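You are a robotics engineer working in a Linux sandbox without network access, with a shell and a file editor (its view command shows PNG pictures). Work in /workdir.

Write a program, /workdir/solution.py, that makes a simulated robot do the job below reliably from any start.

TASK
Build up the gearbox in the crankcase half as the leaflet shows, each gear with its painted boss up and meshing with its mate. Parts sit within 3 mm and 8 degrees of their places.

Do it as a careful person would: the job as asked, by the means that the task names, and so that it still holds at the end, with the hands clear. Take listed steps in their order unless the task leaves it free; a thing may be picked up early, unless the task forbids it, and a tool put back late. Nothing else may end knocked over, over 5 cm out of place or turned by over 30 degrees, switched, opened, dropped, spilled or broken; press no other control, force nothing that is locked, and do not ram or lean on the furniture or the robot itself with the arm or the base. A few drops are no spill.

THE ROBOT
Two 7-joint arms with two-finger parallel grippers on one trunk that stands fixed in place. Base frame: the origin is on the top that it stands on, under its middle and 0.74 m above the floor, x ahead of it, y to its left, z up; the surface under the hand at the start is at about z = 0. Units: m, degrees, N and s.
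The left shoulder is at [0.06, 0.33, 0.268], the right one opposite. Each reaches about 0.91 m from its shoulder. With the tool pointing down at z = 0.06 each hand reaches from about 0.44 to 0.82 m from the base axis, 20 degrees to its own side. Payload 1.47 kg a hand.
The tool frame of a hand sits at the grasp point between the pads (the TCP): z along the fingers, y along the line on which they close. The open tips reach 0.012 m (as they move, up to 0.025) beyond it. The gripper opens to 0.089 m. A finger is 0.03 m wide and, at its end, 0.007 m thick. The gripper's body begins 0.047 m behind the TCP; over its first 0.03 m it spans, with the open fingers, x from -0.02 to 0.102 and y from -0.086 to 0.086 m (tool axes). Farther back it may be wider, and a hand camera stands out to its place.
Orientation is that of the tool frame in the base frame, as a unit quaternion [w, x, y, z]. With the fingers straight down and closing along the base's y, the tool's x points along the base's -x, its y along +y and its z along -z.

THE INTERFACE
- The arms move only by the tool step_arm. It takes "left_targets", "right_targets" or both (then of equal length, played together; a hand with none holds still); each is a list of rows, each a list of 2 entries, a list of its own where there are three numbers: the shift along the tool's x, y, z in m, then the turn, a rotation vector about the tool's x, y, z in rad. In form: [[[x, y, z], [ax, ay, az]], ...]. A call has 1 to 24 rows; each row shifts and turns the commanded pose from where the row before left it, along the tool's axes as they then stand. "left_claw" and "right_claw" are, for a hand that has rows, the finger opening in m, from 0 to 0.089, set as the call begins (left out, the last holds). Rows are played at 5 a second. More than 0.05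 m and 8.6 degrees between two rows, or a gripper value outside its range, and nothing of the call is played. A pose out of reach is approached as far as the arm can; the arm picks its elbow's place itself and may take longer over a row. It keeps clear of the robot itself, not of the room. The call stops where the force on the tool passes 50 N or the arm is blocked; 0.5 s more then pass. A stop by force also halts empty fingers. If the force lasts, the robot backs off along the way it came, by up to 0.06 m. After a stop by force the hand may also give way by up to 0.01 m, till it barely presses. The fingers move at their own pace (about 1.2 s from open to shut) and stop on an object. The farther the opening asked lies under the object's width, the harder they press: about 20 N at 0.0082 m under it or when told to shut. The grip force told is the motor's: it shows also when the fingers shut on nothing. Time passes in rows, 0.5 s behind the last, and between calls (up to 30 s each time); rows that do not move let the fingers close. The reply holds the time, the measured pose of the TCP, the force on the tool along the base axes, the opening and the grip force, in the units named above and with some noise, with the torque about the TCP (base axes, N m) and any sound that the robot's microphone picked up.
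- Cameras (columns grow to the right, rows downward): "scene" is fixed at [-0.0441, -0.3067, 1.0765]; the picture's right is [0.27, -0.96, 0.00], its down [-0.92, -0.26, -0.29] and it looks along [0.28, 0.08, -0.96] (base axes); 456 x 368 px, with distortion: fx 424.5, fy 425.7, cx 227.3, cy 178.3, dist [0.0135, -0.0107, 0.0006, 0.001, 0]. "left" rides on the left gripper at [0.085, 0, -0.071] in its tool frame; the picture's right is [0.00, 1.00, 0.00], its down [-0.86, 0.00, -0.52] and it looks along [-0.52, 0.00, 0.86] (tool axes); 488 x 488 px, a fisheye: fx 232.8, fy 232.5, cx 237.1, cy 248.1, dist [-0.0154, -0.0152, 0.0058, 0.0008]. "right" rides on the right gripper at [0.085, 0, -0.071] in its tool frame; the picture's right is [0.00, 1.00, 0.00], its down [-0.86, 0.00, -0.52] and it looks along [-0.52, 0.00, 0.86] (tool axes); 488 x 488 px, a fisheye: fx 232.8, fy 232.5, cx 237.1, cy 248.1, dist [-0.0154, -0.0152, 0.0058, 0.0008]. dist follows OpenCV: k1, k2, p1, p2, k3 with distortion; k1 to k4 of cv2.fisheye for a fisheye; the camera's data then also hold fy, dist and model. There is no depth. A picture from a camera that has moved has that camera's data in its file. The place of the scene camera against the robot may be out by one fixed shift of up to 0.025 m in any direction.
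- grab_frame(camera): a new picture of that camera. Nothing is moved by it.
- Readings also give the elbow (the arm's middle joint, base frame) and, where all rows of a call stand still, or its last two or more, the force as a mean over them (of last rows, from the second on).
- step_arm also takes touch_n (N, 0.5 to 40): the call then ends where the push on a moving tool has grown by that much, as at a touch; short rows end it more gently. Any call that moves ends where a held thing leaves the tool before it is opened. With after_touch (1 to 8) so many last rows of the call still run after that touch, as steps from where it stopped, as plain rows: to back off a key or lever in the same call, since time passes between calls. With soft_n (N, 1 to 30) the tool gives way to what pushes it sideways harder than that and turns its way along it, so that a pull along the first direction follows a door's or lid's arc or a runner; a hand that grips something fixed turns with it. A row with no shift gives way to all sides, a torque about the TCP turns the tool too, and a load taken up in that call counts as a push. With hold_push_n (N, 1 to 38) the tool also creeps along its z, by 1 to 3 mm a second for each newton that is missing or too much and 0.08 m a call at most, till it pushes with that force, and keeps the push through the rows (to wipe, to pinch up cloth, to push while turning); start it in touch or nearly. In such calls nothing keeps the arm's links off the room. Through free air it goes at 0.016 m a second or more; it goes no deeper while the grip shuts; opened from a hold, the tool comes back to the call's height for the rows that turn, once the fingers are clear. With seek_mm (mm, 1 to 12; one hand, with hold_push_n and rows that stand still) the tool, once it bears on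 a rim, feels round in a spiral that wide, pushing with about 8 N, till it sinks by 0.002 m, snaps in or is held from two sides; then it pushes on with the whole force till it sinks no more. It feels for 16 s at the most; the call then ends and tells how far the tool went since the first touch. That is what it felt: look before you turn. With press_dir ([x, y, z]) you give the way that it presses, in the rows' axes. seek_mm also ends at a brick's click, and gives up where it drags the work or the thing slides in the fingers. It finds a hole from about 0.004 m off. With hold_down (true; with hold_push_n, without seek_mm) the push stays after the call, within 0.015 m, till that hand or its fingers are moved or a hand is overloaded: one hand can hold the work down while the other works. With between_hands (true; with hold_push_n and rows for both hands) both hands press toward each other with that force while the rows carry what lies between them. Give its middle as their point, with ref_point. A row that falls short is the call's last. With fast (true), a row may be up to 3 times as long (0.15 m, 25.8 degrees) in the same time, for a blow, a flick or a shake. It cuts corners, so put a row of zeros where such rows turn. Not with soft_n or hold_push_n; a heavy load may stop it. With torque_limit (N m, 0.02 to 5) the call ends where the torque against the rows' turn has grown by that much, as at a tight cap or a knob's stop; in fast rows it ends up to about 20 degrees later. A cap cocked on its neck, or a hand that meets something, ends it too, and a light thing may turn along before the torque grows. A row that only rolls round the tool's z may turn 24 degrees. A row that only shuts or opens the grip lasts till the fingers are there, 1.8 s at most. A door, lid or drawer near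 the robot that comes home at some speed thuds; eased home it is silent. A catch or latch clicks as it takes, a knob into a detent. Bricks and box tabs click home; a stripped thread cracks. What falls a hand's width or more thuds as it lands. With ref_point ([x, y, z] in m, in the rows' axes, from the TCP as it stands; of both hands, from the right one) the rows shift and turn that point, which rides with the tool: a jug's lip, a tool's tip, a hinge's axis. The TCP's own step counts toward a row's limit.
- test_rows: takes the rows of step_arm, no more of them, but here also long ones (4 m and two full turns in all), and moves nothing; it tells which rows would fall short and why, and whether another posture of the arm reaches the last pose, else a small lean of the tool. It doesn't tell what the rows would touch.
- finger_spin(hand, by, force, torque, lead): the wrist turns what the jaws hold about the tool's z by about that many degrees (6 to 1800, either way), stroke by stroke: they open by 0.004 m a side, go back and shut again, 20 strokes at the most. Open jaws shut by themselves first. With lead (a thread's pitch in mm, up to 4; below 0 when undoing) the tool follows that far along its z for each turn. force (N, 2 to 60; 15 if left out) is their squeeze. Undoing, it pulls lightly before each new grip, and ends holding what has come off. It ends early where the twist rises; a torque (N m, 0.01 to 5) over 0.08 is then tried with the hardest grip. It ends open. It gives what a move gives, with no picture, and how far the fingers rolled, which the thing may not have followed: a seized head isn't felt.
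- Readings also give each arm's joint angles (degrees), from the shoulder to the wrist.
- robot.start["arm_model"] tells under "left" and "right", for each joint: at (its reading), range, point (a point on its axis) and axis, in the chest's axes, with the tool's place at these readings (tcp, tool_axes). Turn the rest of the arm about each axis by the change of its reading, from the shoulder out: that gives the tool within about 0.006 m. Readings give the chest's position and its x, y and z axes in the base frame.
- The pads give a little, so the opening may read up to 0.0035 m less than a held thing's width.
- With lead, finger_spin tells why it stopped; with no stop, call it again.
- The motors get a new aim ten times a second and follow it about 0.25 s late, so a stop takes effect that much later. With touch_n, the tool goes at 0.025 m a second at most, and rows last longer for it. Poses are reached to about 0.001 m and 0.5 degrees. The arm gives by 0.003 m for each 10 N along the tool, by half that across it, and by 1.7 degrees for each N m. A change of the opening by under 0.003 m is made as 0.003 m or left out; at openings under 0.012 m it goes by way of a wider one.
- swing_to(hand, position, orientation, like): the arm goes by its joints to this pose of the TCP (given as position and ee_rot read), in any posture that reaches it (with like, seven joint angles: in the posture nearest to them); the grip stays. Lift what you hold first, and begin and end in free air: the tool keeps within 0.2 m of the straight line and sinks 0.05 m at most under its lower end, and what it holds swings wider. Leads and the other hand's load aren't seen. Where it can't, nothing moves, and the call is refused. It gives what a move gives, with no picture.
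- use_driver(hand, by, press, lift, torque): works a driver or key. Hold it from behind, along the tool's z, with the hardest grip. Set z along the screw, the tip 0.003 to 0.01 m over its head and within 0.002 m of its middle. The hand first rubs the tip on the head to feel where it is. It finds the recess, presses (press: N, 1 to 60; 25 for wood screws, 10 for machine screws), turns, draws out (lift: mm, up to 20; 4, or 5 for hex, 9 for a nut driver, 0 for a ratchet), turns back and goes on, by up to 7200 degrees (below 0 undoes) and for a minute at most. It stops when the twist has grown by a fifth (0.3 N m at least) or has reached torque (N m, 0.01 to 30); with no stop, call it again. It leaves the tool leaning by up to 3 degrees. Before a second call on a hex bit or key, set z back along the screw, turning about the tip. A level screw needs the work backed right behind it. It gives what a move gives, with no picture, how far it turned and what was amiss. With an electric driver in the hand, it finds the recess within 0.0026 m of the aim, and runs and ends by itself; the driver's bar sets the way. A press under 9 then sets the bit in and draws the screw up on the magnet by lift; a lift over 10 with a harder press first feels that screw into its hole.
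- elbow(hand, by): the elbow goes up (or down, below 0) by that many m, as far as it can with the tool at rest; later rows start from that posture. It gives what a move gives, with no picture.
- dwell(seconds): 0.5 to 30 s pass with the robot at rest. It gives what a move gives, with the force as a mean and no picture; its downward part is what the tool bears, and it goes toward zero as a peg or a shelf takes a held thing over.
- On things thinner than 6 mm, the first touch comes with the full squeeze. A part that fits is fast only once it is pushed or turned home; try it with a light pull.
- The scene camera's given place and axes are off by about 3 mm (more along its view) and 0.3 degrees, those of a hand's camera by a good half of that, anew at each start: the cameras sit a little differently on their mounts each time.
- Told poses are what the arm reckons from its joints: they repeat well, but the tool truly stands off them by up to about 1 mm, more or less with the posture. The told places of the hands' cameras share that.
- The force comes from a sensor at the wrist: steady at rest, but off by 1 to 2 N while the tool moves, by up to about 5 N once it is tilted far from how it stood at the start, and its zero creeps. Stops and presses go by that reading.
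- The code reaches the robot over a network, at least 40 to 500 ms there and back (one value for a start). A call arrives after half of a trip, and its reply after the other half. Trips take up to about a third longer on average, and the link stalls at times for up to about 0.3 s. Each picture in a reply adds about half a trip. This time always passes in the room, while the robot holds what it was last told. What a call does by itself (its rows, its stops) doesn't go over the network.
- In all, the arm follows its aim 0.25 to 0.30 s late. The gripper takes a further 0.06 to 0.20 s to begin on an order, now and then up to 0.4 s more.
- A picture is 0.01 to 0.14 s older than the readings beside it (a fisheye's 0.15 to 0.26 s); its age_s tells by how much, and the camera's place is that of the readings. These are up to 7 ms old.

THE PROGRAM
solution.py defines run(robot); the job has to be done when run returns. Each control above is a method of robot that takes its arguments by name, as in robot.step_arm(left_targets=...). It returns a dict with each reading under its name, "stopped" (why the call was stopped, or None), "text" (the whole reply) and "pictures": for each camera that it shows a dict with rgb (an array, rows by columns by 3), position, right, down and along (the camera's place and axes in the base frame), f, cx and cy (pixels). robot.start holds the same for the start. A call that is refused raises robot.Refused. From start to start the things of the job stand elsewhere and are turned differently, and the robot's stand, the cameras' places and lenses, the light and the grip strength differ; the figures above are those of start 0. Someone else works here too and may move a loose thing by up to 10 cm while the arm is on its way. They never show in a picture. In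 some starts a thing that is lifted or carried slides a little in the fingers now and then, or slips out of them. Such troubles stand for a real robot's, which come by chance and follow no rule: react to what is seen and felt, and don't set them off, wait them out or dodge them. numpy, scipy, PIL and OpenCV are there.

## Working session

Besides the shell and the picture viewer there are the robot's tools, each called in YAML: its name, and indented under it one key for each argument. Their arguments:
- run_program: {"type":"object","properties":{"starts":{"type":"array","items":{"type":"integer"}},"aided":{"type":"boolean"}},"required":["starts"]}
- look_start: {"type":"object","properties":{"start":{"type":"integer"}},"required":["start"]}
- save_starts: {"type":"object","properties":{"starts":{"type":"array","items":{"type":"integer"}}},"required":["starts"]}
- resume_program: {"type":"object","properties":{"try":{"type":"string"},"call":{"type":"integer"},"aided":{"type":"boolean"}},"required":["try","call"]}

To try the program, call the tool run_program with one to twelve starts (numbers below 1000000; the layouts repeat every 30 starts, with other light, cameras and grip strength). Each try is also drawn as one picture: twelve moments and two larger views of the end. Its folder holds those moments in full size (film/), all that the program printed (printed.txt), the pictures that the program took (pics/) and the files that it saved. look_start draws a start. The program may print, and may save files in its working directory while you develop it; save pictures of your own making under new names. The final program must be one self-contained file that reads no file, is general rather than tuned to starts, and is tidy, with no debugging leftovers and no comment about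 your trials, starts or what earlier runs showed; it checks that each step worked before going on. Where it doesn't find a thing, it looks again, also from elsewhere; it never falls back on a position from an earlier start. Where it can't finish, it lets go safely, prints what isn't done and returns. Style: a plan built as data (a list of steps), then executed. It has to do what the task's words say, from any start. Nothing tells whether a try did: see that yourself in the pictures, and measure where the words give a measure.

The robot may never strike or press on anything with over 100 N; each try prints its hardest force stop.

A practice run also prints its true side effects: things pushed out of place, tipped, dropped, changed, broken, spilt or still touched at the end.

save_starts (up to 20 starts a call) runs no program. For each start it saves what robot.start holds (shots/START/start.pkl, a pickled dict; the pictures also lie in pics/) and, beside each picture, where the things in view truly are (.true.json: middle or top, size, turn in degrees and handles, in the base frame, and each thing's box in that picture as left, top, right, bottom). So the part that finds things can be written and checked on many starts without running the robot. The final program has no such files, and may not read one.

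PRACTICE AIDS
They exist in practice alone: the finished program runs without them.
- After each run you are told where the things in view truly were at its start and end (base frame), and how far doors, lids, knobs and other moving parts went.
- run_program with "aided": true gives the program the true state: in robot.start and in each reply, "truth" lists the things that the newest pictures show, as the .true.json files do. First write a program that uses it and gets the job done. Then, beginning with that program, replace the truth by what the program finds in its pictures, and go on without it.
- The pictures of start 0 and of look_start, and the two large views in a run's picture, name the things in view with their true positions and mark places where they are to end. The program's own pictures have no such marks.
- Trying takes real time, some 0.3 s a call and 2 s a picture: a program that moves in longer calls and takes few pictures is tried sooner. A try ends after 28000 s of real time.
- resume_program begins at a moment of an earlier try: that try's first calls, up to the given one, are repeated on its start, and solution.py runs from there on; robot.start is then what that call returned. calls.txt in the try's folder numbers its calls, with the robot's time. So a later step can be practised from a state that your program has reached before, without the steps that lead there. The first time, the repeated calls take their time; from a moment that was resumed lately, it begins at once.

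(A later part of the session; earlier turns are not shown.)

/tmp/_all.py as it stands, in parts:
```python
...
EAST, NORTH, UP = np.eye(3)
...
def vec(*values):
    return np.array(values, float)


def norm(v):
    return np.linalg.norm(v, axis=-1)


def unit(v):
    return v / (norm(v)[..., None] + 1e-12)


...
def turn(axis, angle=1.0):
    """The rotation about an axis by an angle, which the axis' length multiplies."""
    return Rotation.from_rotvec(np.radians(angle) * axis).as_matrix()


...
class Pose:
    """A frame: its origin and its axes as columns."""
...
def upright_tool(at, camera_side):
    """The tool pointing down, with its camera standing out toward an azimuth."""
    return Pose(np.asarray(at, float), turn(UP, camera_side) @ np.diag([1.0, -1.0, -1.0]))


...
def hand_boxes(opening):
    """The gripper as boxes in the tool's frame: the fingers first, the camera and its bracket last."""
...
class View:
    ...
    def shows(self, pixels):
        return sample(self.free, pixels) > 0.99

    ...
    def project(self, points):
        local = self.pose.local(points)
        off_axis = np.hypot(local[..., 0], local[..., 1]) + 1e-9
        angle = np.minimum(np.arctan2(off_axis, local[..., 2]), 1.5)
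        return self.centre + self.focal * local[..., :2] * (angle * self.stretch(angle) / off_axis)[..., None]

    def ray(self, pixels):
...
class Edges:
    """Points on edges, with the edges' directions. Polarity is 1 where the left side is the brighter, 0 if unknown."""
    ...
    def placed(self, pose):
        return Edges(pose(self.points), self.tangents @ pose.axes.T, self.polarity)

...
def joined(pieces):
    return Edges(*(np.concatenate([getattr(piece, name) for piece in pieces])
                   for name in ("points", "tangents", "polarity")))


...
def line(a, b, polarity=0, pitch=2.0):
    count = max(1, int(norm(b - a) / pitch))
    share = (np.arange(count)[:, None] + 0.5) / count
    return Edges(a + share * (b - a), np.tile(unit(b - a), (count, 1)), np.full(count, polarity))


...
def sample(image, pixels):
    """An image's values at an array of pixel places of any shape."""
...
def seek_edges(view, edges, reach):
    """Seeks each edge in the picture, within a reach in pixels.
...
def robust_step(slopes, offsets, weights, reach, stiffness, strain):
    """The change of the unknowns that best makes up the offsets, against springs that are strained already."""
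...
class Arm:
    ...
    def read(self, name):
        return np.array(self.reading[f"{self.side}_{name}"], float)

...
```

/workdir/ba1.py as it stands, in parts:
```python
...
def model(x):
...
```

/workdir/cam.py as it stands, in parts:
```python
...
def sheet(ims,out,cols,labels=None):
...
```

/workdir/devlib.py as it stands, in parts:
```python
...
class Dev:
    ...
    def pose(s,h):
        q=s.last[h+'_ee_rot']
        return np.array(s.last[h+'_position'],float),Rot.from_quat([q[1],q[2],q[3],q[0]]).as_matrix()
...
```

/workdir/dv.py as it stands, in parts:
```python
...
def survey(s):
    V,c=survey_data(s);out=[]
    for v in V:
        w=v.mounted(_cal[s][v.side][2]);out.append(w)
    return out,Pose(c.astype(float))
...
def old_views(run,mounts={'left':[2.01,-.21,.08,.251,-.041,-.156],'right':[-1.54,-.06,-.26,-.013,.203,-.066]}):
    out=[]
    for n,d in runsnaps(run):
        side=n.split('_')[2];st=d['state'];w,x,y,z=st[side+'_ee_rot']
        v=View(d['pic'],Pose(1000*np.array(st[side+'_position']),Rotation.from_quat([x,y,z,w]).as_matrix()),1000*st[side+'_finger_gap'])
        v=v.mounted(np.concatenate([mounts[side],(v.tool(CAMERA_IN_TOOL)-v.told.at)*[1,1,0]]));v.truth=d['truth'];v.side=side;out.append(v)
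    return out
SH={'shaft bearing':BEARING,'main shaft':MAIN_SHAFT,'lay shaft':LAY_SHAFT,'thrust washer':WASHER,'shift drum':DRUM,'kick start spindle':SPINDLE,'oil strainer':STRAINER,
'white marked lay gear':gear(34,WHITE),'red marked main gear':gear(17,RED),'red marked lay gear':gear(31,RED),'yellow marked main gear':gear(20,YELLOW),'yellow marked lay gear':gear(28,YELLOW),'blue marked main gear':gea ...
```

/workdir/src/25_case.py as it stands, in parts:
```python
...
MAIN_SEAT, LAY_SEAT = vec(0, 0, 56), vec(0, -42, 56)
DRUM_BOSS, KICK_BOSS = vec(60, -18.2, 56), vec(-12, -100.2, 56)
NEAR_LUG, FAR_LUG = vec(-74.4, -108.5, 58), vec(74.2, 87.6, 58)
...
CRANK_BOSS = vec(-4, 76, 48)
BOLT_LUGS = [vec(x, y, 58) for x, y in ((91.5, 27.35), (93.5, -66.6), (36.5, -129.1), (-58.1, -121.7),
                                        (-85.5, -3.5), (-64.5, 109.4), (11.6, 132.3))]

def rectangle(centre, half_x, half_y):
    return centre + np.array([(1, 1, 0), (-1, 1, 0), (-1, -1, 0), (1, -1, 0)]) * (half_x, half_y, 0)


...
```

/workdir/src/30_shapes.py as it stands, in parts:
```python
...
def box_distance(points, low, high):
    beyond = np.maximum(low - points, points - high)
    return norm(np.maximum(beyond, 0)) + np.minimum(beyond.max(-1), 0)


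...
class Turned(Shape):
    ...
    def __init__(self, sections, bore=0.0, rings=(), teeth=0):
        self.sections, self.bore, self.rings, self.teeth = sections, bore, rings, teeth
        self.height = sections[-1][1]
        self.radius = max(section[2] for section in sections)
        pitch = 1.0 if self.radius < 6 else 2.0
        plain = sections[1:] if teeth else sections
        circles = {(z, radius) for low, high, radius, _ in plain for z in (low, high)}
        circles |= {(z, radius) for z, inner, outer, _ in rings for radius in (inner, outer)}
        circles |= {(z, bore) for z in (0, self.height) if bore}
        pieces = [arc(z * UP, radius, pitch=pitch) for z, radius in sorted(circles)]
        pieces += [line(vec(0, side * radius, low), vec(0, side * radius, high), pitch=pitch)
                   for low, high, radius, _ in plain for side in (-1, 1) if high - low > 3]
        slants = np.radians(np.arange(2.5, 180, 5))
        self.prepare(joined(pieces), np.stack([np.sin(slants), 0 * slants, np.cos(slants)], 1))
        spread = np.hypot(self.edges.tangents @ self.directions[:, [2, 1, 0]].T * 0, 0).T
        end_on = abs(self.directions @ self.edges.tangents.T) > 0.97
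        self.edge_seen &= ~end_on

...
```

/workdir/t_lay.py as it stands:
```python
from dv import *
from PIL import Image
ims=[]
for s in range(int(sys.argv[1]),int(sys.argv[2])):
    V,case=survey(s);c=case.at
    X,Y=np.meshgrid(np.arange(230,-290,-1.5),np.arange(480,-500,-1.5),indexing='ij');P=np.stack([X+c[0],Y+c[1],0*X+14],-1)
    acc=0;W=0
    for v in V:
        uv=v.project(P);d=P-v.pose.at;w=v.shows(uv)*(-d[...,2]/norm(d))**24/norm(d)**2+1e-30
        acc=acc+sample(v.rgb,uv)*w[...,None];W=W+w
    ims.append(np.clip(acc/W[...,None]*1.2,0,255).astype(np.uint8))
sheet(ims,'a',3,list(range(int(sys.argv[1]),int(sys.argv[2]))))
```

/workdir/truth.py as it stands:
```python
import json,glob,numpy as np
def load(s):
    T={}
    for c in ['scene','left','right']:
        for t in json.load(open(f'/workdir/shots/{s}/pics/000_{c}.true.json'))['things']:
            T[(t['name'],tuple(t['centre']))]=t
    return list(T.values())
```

View /workdir/v/a.png

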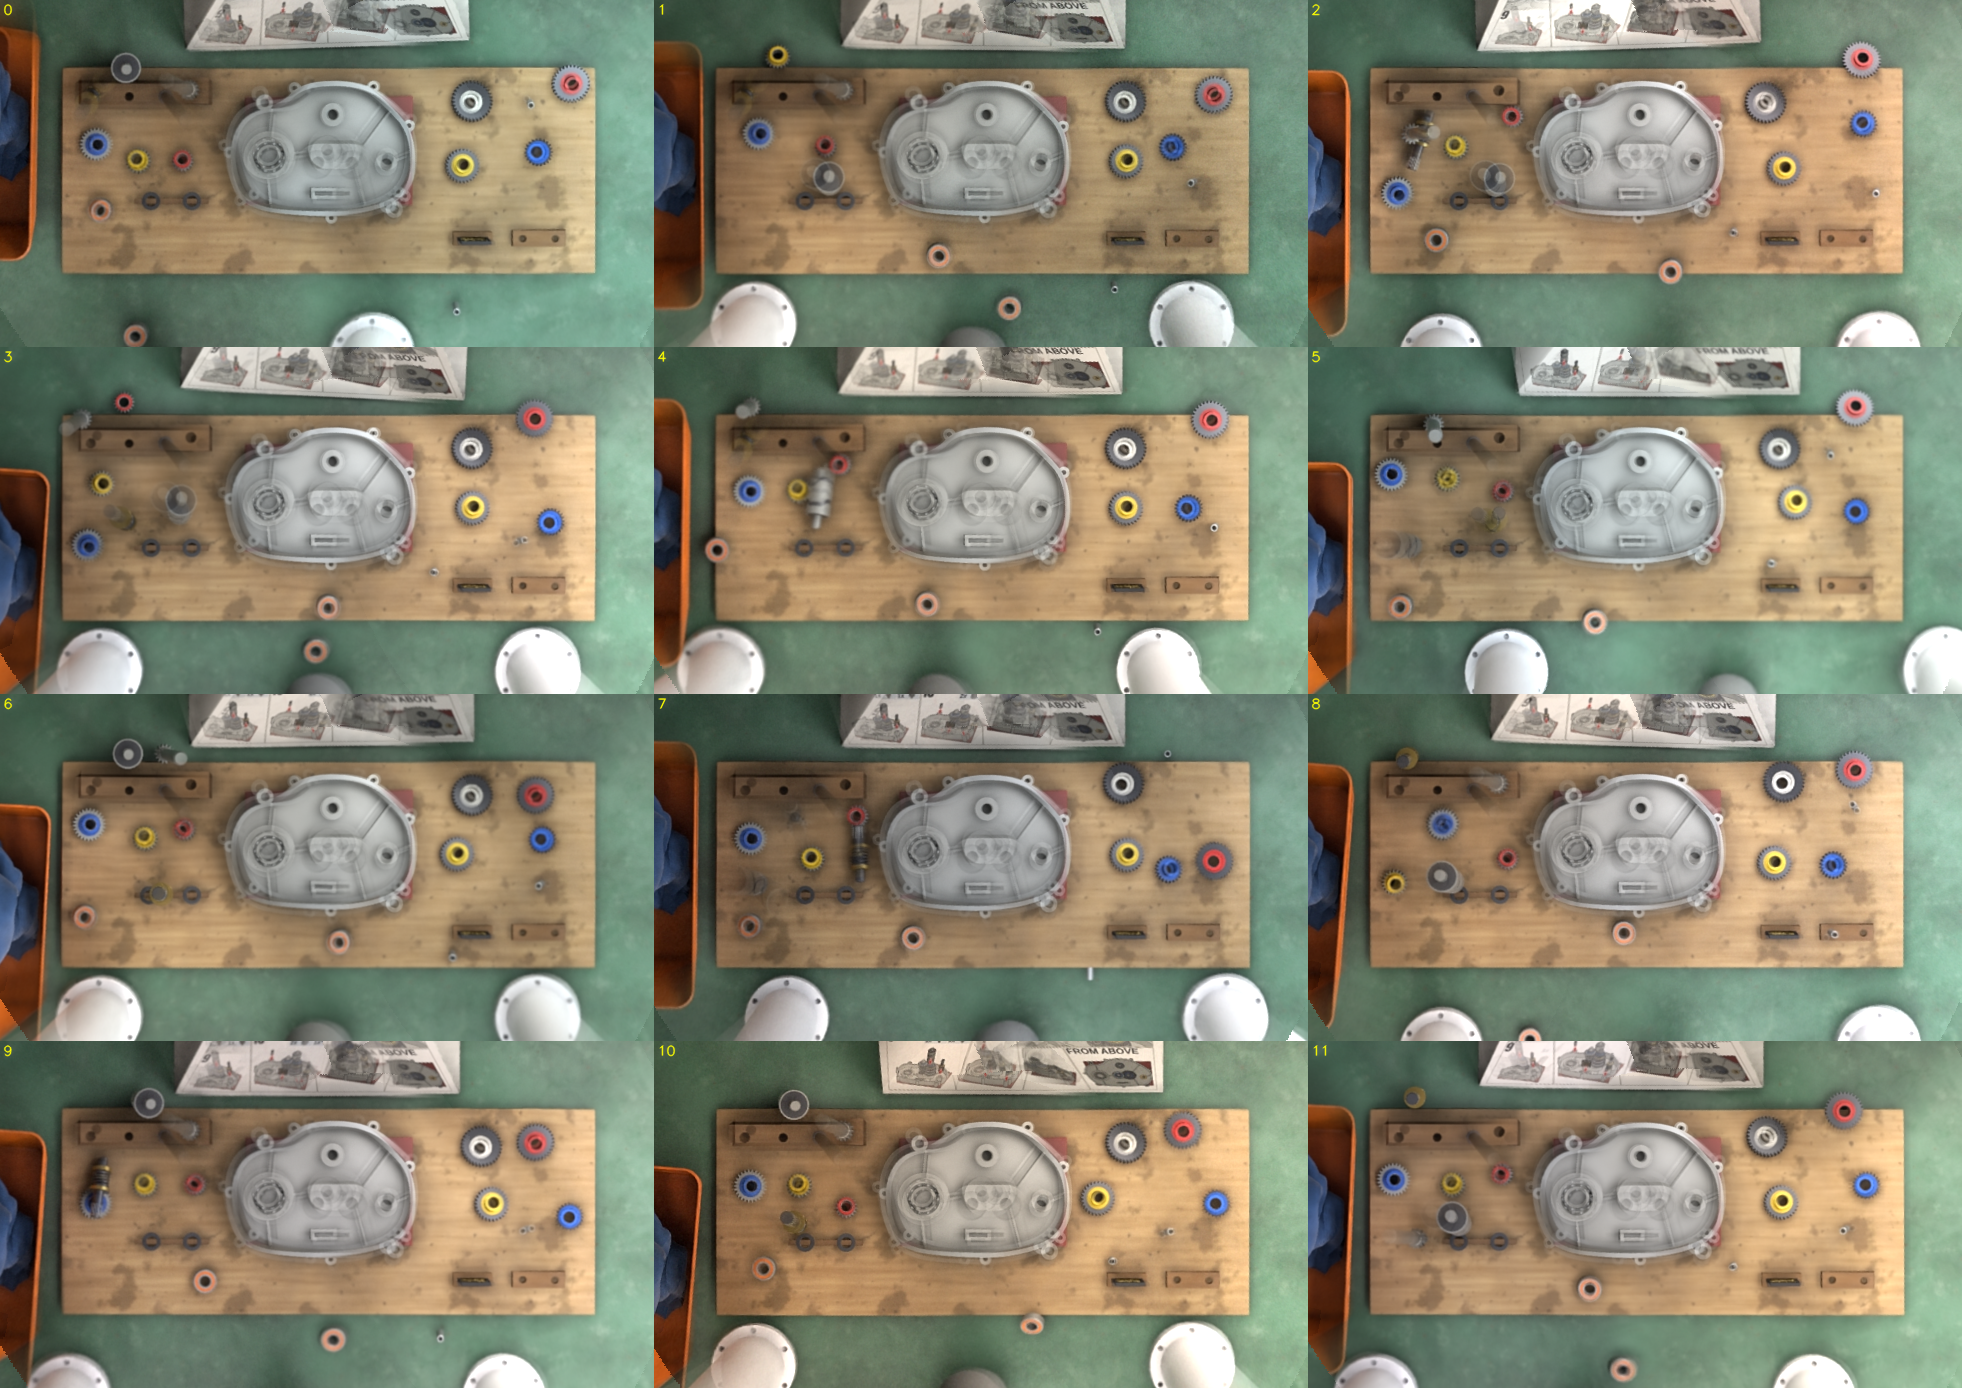

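```bash
cd /workdir && sed -i "s/np.arange(230,-290,-1.5),np.arange(480,-500,-1.5)/np.arange(200,-300,-1.9),np.arange(470,-470,-1.9)/; s/sheet(ims,'a',3/sheet(ims,'a',4/" t_lay.py && python t_lay.py 12 30
```

```text
(no output)
```

View /workdir/v/a.png

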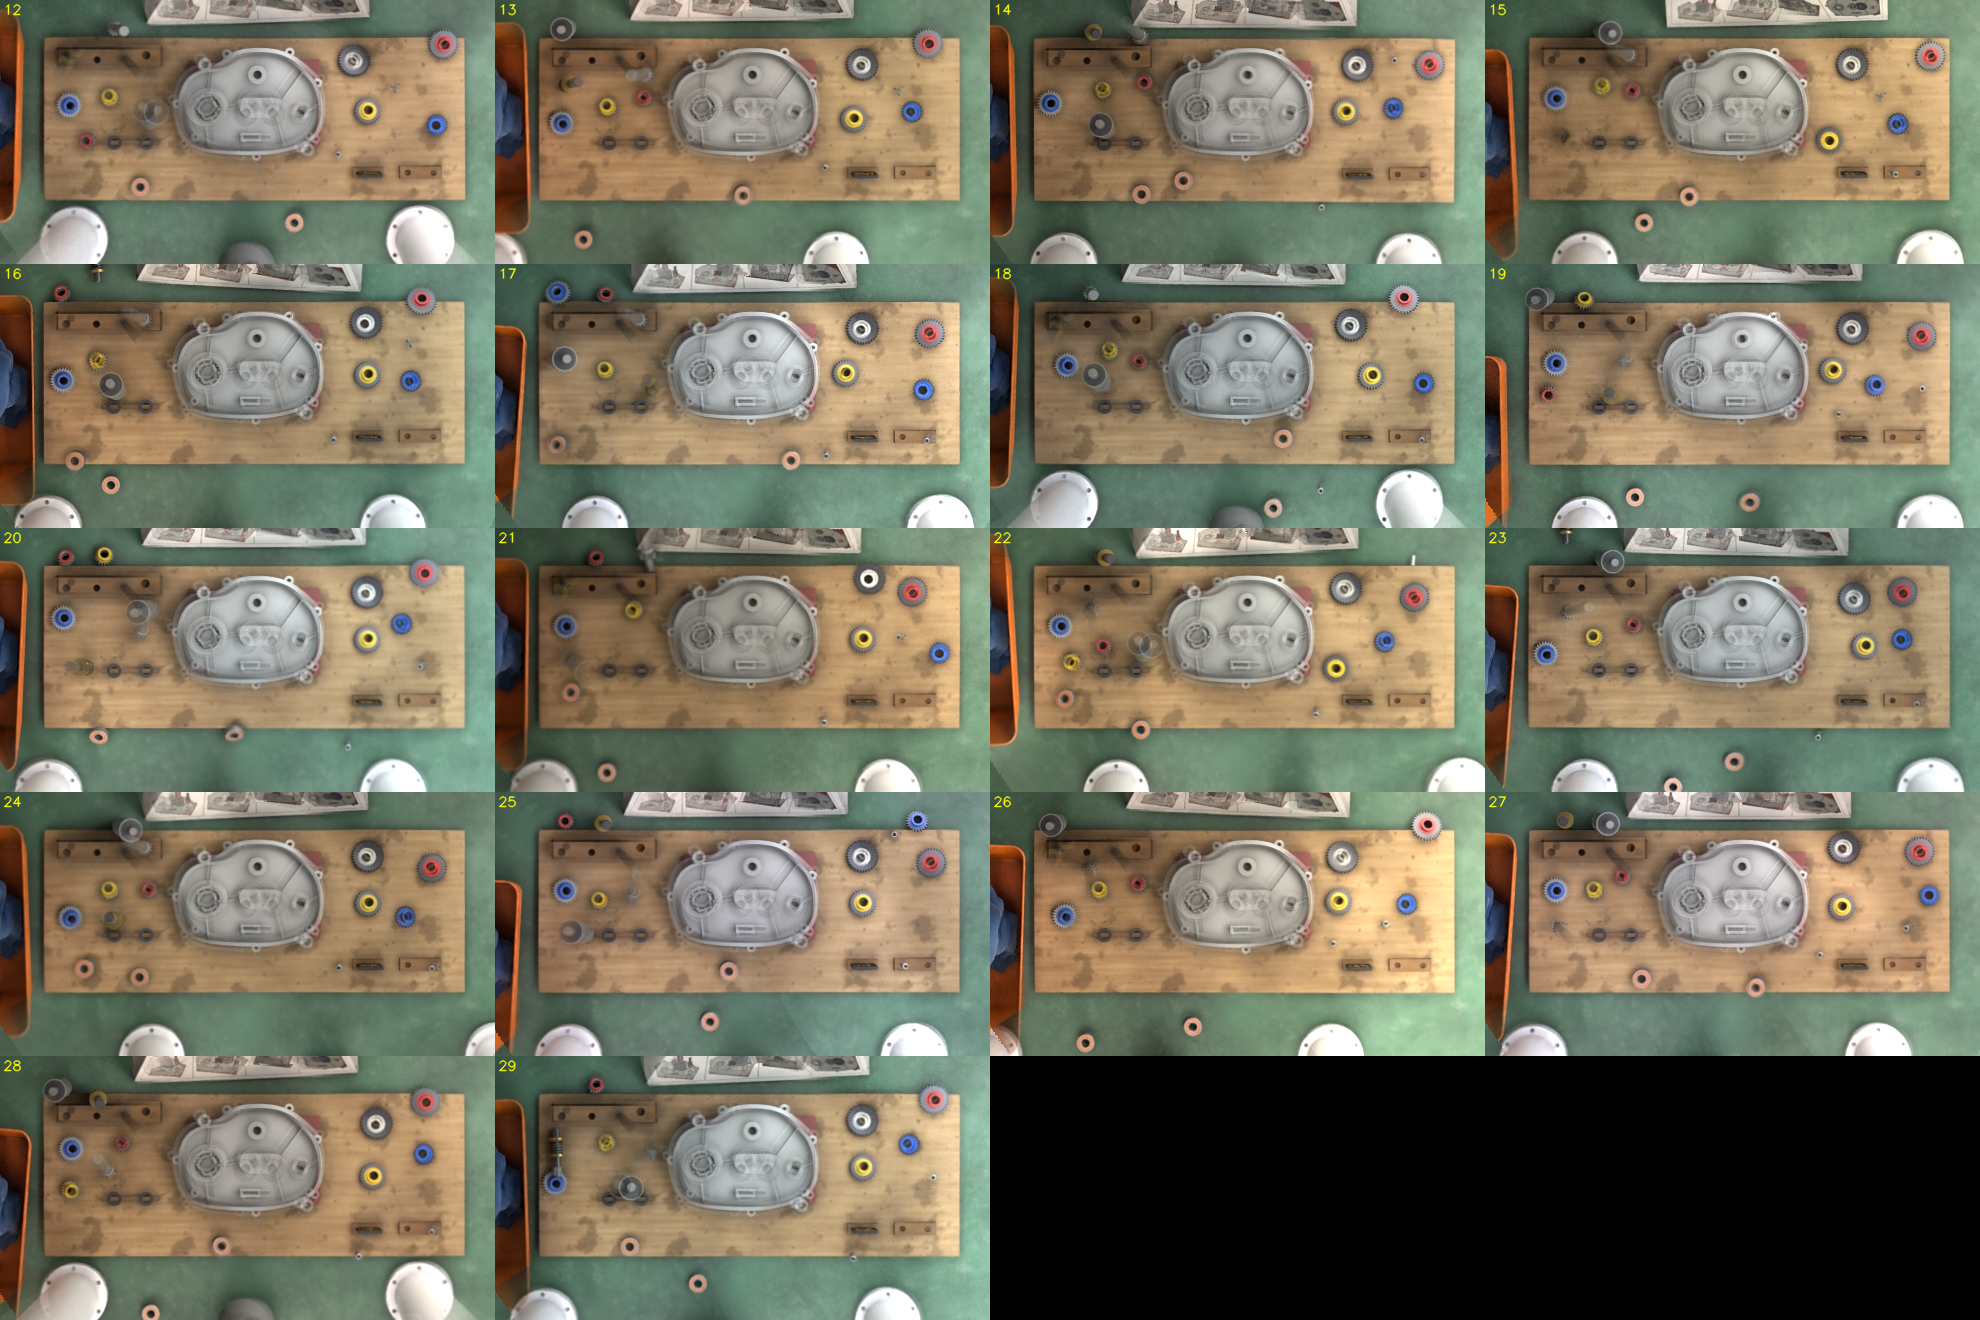

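```bash
cd /workdir && cat > t_fix.py <<'E'
from dv import *
S=[survey(s) for s in range(0,30,3)]
def mean(x0,x1,y0,y1,z,px,p=10):
    X,Y=np.meshgrid(np.arange(x1,x0,-px),np.arange(y1,y0,-px),indexing='ij');L=[]
    for V,case in S:
        P=np.stack([X+case.at[0],Y+case.at[1],0*X+z],-1);acc=0;W=0
        for v in V:
            uv=v.project(P);d=P-v.pose.at;w=v.shows(uv)*(-d[...,2]/norm(d))**p/norm(d)**2+1e-30
            acc=acc+sample(v.rgb,uv)*w[...,None];W=W+w
        L.append(acc/W[...,None])
    im=np.clip(np.median(L,0)*1.3,0,255).astype(np.uint8).copy()
    for x in np.arange(np.ceil(x0/10)*10,x1,10):
        r=int(round((x1-x)/px));cv2.line(im,(0,r),(6,r),(0,255,0))
        if x%20==0:cv2.putText(im,f'{x:.0f}',(8,r+4),0,0.35,(0,255,0))
    for y in np.arange(np.ceil(y0/10)*10,y1,10):
        r=int(round((y1-y)/px));cv2.line(im,(r,0),(r,6),(0,255,0))
        if y%20==0:cv2.putText(im,f'{y:.0f}',(r-10,18),0,0.35,(0,255,0))
    return im
a=mean(-110,120,-150,160,58,.4)
b=np.vstack([mean(55,145,150,430,z,.4,3) for z in(30,34)]+[mean(-95,-45,150,430,20,.4,3)])
c=np.vstack([mean(-165,-85,-400,-190,z,.4,3) for z in(12,20,24)])
sheet([a,b,c],'a',3)
E
python t_fix.py
```

```text
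(no output)
```

View /workdir/v/a.png

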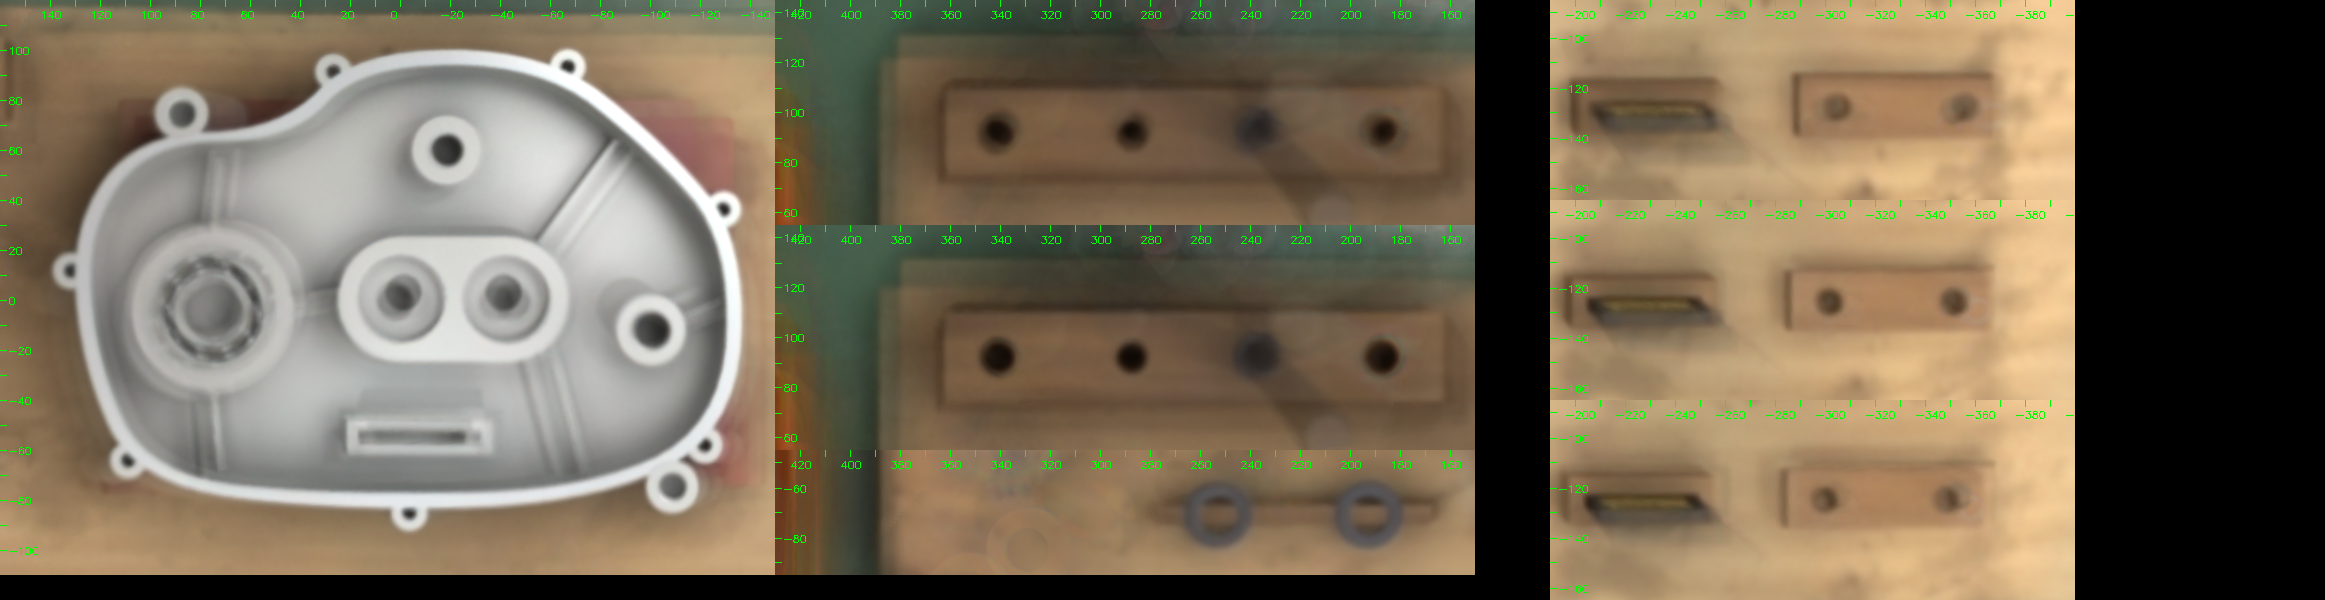

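```bash
cd /workdir && cat > t_fix2.py <<'E'
from dv import *
S=[survey(s) for s in range(0,30,2)]
def gfit(model,x,data,reaches=(4,3,2,1.5,1.5),sp=10):
    x=np.array(x,float);x0=x.copy()
    for reach in reaches:
        R=[]
        for v,fr in data:
            e=model(x,v,fr);o,sl,w=seek_edges(v,e,reach)
            J=np.stack([((model(x+1e-3*d,v,fr).points-e.points)*sl).sum(1)/1e-3 for d in np.eye(len(x))],1)
            R.append((J,o,w*(norm(e.points-v.pose.at)<420)))
        J,o,w=map(np.concatenate,zip(*R));x+=robust_step(J,o,w,reach,np.diag(np.ones(len(x))/np.array(sp)**2),x-x0)
    return x,np.mean(w*(abs(o)<.6))
def seg(a,b,n):
    t=(np.arange(n)[:,None]+.5)/n;return Edges(a+t*(b-a),np.tile(unit(b-a),(n,1)),np.zeros(n))
def rect(x,v,fr):
    c=np.array([(x[1],x[3],x[4]),(x[0],x[3],x[4]),(x[0],x[2],x[4]),(x[1],x[2],x[4])])
    return joined([seg(c[i],c[(i+1)%4],20) for i in range(4)]).placed(fr)
if __name__=='__main__':
    data=[(v,c) for V,c in S for v in V]
    for n,x in dict(board=(-180,128,-412,386,12),rack=(74,110,163,363,35),rail=(-75,-67,165,280,20),sh=(-137,-115,-256,-198,22),dh=(-137,-114,-365,-285,21),stand=(-75,75,-133,110,20)).items():
        print(n,*gfit(rect,x,data))
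    V,c=survey(4);V2,c2=survey(9)
    sheet([V[6].rgb.astype(np.uint8),V[7].rgb.astype(np.uint8),V2[6].rgb.astype(np.uint8),V2[13].rgb.astype(np.uint8)],'a',4)
E
python t_fix2.py; python -c "
import json
print(json.load(open('/workdir/shots/4/pics/000_scene.true.json')).keys())"
```

```text
board [-180.57  128.84 -411.9   387.21   11.58] 0.2556780082502814
rack [ 74.1  110.48 162.59 362.92  36.04] 0.16580372243424132
rail [-76.49 -68.8  166.52 278.84  15.56] 0.2194633207861603
sh [-135.78 -113.54 -256.12 -198.23   21.68] 0.22563846532973628
dh [-138.15 -114.37 -367.18 -287.4    17.89] 0.2139963086541661
stand [ -74.12   74.22 -133.73  110.48   20.03] 0.11719699881169335
dict_keys(['time_s', 'things'])
```

View /workdir/v/a.png

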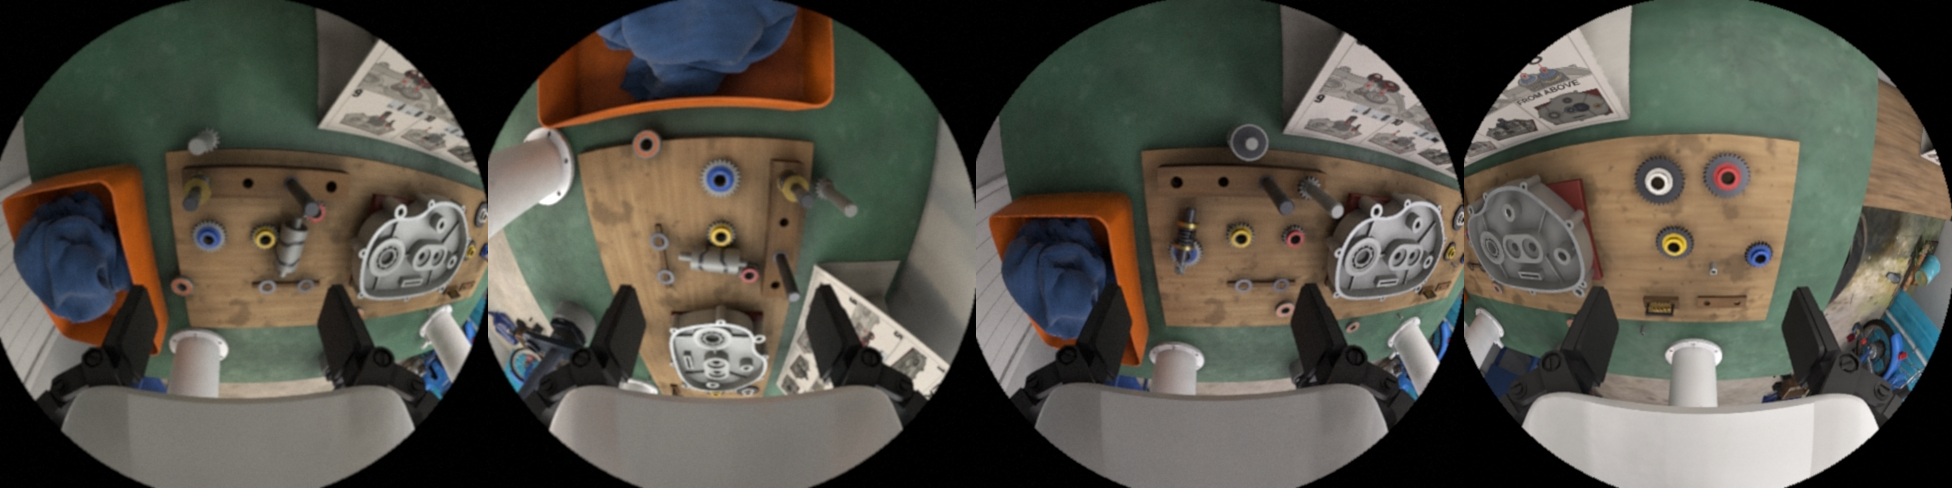

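```bash
cd /workdir && cat > t_fix3.py <<'E'
from dv import *
from t_fix2 import gfit,seg
def tri(obs):
    A=np.zeros((3,3));b=np.zeros(3)
    for v,uv in obs:
        r=v.ray(np.array(uv,float));M=np.eye(3)-np.outer(r,r);A+=M;b+=M@v.pose.at
    return np.linalg.solve(A,b)
V,c=survey(4)
print('bin far near-corner',tri([(V[6],(136,170)),(V[7],(832-488,106))])-c.at)
print('bin near near-corner',tri([(V[6],(163,350)),(V[7],(542-488,122))])-c.at)
print('leaflet corner',tri([(V[6],(319,128)),(V[7],(815-488,265))])-c.at)
def leaf(x,v,fr):
    w,L,a=x[3],x[4],x[5];u=vec(np.cos(np.radians(a)),0,np.sin(np.radians(a)))*L
    c=[vec(0,w,1),vec(0,-w,1),vec(0,-w,1)+u,vec(0,w,1)+u]
    e=joined([seg(c[i],c[(i+1)%4],30) for i in range(4)]);e.polarity[:]=1
    return e.placed(Pose(vec(x[0],x[1],0),turn(UP,x[2]))).placed(fr)
for s in (4,0,1,6,7):
    V,c=survey(s);print(s,gfit(leaf,[158,-12,0,210,309,58.6],[(v,c) for v in V],(15,10,6,4,3,2,1.5)))
E
python t_fix3.py
```

```text
bin far near-corner [122.78 421.76  57.77]
bin near near-corner [-209.58  443.75   49.4 ]
leaflet corner [161.44 201.1    7.83]
4 (array([162.71,  -8.33,   0.05, 210.46, 309.  ,  60.97]), np.float64(0.13450929820537566))
0 (array([165.68, -11.2 ,   2.01, 210.17, 309.  ,  61.73]), np.float64(0.1090294220050176))
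1 (array([161.47, -13.72,  -0.27, 210.74, 308.99,  61.22]), np.float64(0.12962995953030057))
6 (array([158.69, -18.36,   0.82, 210.38, 309.  ,  61.83]), np.float64(0.10002576761775546))
7 (array([153.71, -13.52,   0.07, 210.4 , 308.99,  61.54]), np.float64(0.13204278671079211))
```

```bash
cd /workdir
python - <<'E'
s=open('/workdir/src/30_shapes.py').read()
s=s.replace("        spread = np.hypot(self.edges.tangents @ self.directions[:, [2, 1, 0]].T * 0, 0).T\n","")
open('/workdir/src/30_shapes.py','w').write(s)
E
cat > src/45_room.py <<'E'


# ---------------------------------------------------------------- what stands in the way

MARGIN = 10.0


@dataclass(eq=False)
class Solid:
    """Something to keep clear of: its frame, the box round it in that frame, and a finer distance if it has one."""
    pose: Pose
    low: np.ndarray
    high: np.ndarray
    distance: callable = None

    def gaps(self, points):
        """How far each set of points stays from it, up to the margin. The points are sets by points by 3."""
        corners = self.pose(np.array(list(itertools.product(*zip(self.low, self.high)))))
        near = np.ones(points.shape[:2], bool)
        for k in range(3):
            near &= (points[..., k] > corners[:, k].min() - MARGIN) & (points[..., k] < corners[:, k].max() + MARGIN)
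        local = self.pose.local(points[near])
        gaps = np.full(len(points), MARGIN)
        distances = self.distance(local) if self.distance else box_distance(local, self.low, self.high)
        np.minimum.at(gaps, np.nonzero(near)[0], distances)
        return gaps


def solid_of(shape, pose):
    return Solid(pose, vec(-shape.radius, -shape.radius, 0), vec(shape.radius, shape.radius, shape.height), shape.distance)


def post(at, radius, top):
    def distance(points):
        return box_distance(np.stack([norm(points[:, :2]), points[:, 2]], 1), vec(-radius, 0), vec(radius, top))
    return Solid(Pose(at * (1, 1, 0)), vec(-radius, -radius, 0), vec(radius, radius, top), distance)


def fixed_solids(case):
    """The bench, the board with its racks, and the case's floor, wall and bosses."""
    solids = [Solid(Pose(np.zeros(3)), vec(-2000, -2000, -500), vec(2000, 2000, 0))]
    solids += [Solid(case, vec(x0, y0, 0), vec(x1, y1, top)) for x0, x1, y0, y1, top in BLOCKS]
    solids += [post(case(at), radius, at[2]) for at, radius in CASE_POSTS]
    return solids + [Solid(case, vec(-90, -140, 0), vec(105, 135, RIM_TOP), tub_distance)]


def hand_points(opening):
    """Points all over the gripper, closer together on the fingers."""
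    points = []
    for low, high in hand_boxes(opening):
        pitch = 5 if high[2] > -30 else 10
        lines = [np.linspace(a, b, int(np.ceil((b - a) / pitch)) + 1) for a, b in zip(low, high)]
        grid = np.stack(np.meshgrid(*lines), -1).reshape(-1, 3)
        points.append(grid[box_distance(grid, low, high) > -0.1])
    return np.concatenate(points)


def gaps_at(solids, points, poses):
    """How far points that ride in each of some frames stay from each solid: poses by solids."""
    placed = np.array([pose(points) for pose in poses], np.float32)
    return np.stack([solid.gaps(placed) for solid in solids], 1)


def crowding(gaps):
    """A cost that grows as the gaps close, and rules a pose out where one of them is all but shut."""
    return np.where(gaps.min(-1) < 0.7, np.inf, (3 * (1 - gaps / MARGIN) ** 3).sum(-1))
E
python - <<'E'
s=open('/workdir/src/25_case.py').read()
s=s.replace('''

def rectangle(''','''RIM = np.array([(100, -22), (98, -50), (91, -72), (62, -106), (30, -131), (0, -136), (-30, -133), (-58, -120),
                (-73, -90), (-80, -50), (-83, 0), (-81, 60), (-75, 90), (-62, 110), (-30, 124), (10, 130), (38, 126),
                (56, 113), (66, 88), (68, 62), (75, 42), (89, 26), (97, 5)], float)
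RIM_TOP, WALL, CASE_FLOOR = 58, 6, 30
CASE_POSTS = ([(MAIN_SEAT, 25), (LAY_SEAT, 25), (DRUM_BOSS, 14), (KICK_BOSS, 14), (CRANK_BOSS, 34),
               (NEAR_LUG, 10.6), (FAR_LUG, 10.6)] + [(lug, 7) for lug in BOLT_LUGS])

# What is made in one with the case, as (x, x, y, y, top): the board, the shafts' rack, the washers' rail,
# the holders of the strainer and of the dowels, the case's stand, the web between the seats, the strainer's pocket.
BLOCKS = [(-180.5, 129, -412, 387, 12), (74, 110.5, 162.5, 363, 35), (-75, -67, 165, 280, 20),
          (-136, -114, -256, -198, 22), (-138, -114, -367, -287, 20), (-75, 75, -134, 111, 20),
          (-25, 25, -42, 0, 56), (-63, -49, -34, 20, 50)]


def rim_distance(points):
    """How far points lie outside the case's rim, seen from above."""
    flat, sides = points[..., None, :2] - RIM, np.roll(RIM, -1, 0) - RIM
    share = np.clip((flat * sides).sum(-1) / (sides ** 2).sum(-1), 0, 1)
    across = flat - share[..., None] * sides
    nearest = norm(across).argmin(-1)[..., None]
    outward = across[..., 1] * sides[:, 0] - across[..., 0] * sides[:, 1]
    return np.take_along_axis(norm(across) * np.sign(outward), nearest, -1)[..., 0]


def tub_distance(points):
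    flat = np.stack([rim_distance(points), points[..., 2]], -1)
    return np.minimum(box_distance(flat, vec(-WALL, 0), vec(0, RIM_TOP)),
                      box_distance(flat, vec(-999, 0), vec(0, CASE_FLOOR)))


def rectangle(''',1)
open('/workdir/src/25_case.py','w').write(s)
E
python - <<'E'
from dv import *
print(rim_distance(np.array([[0,0,0],[120,0,0],[0,140,0],[80,70,0],[50,70,0.]])))
print(len(hand_points(30)))
t=time.time();S=fixed_solids(Pose(vec(320,0,0)));g=gaps_at(S,hand_points(40),[upright_tool(vec(320,0,90),a) for a in range(0,360,10)]);print(time.time()-t,g.min(1))
V,c=survey(4)
im=V[1].rgb.copy();im[V[1].free<.5]*=[1,.5,1]
W=old_views('008_start3');ims=[im.astype(np.uint8)]
for v in (W[17],W[18],W[19]):
    im=v.rgb.copy();im[v.free<.5]+=[60,0,0];ims.append(np.clip(im,0,255).astype(np.uint8))
sheet(ims,'a',4)
E
```

```text
[-82.85  22.31  11.37  12.58 -17.33]
2400
0.020939111709594727 [9.81 9.81 9.81 9.81 9.81 9.81 9.81 9.81 9.81 9.81 9.81 9.81 9.81 9.81 9.81 9.81 9.81 9.81 9.81 9.81 9.81 9.81 9.81 9.81 9.81 9.81 9.81 9.81 9.81 9.81 9.81 9.81 9.81 9.81 9.81 9.81]
```

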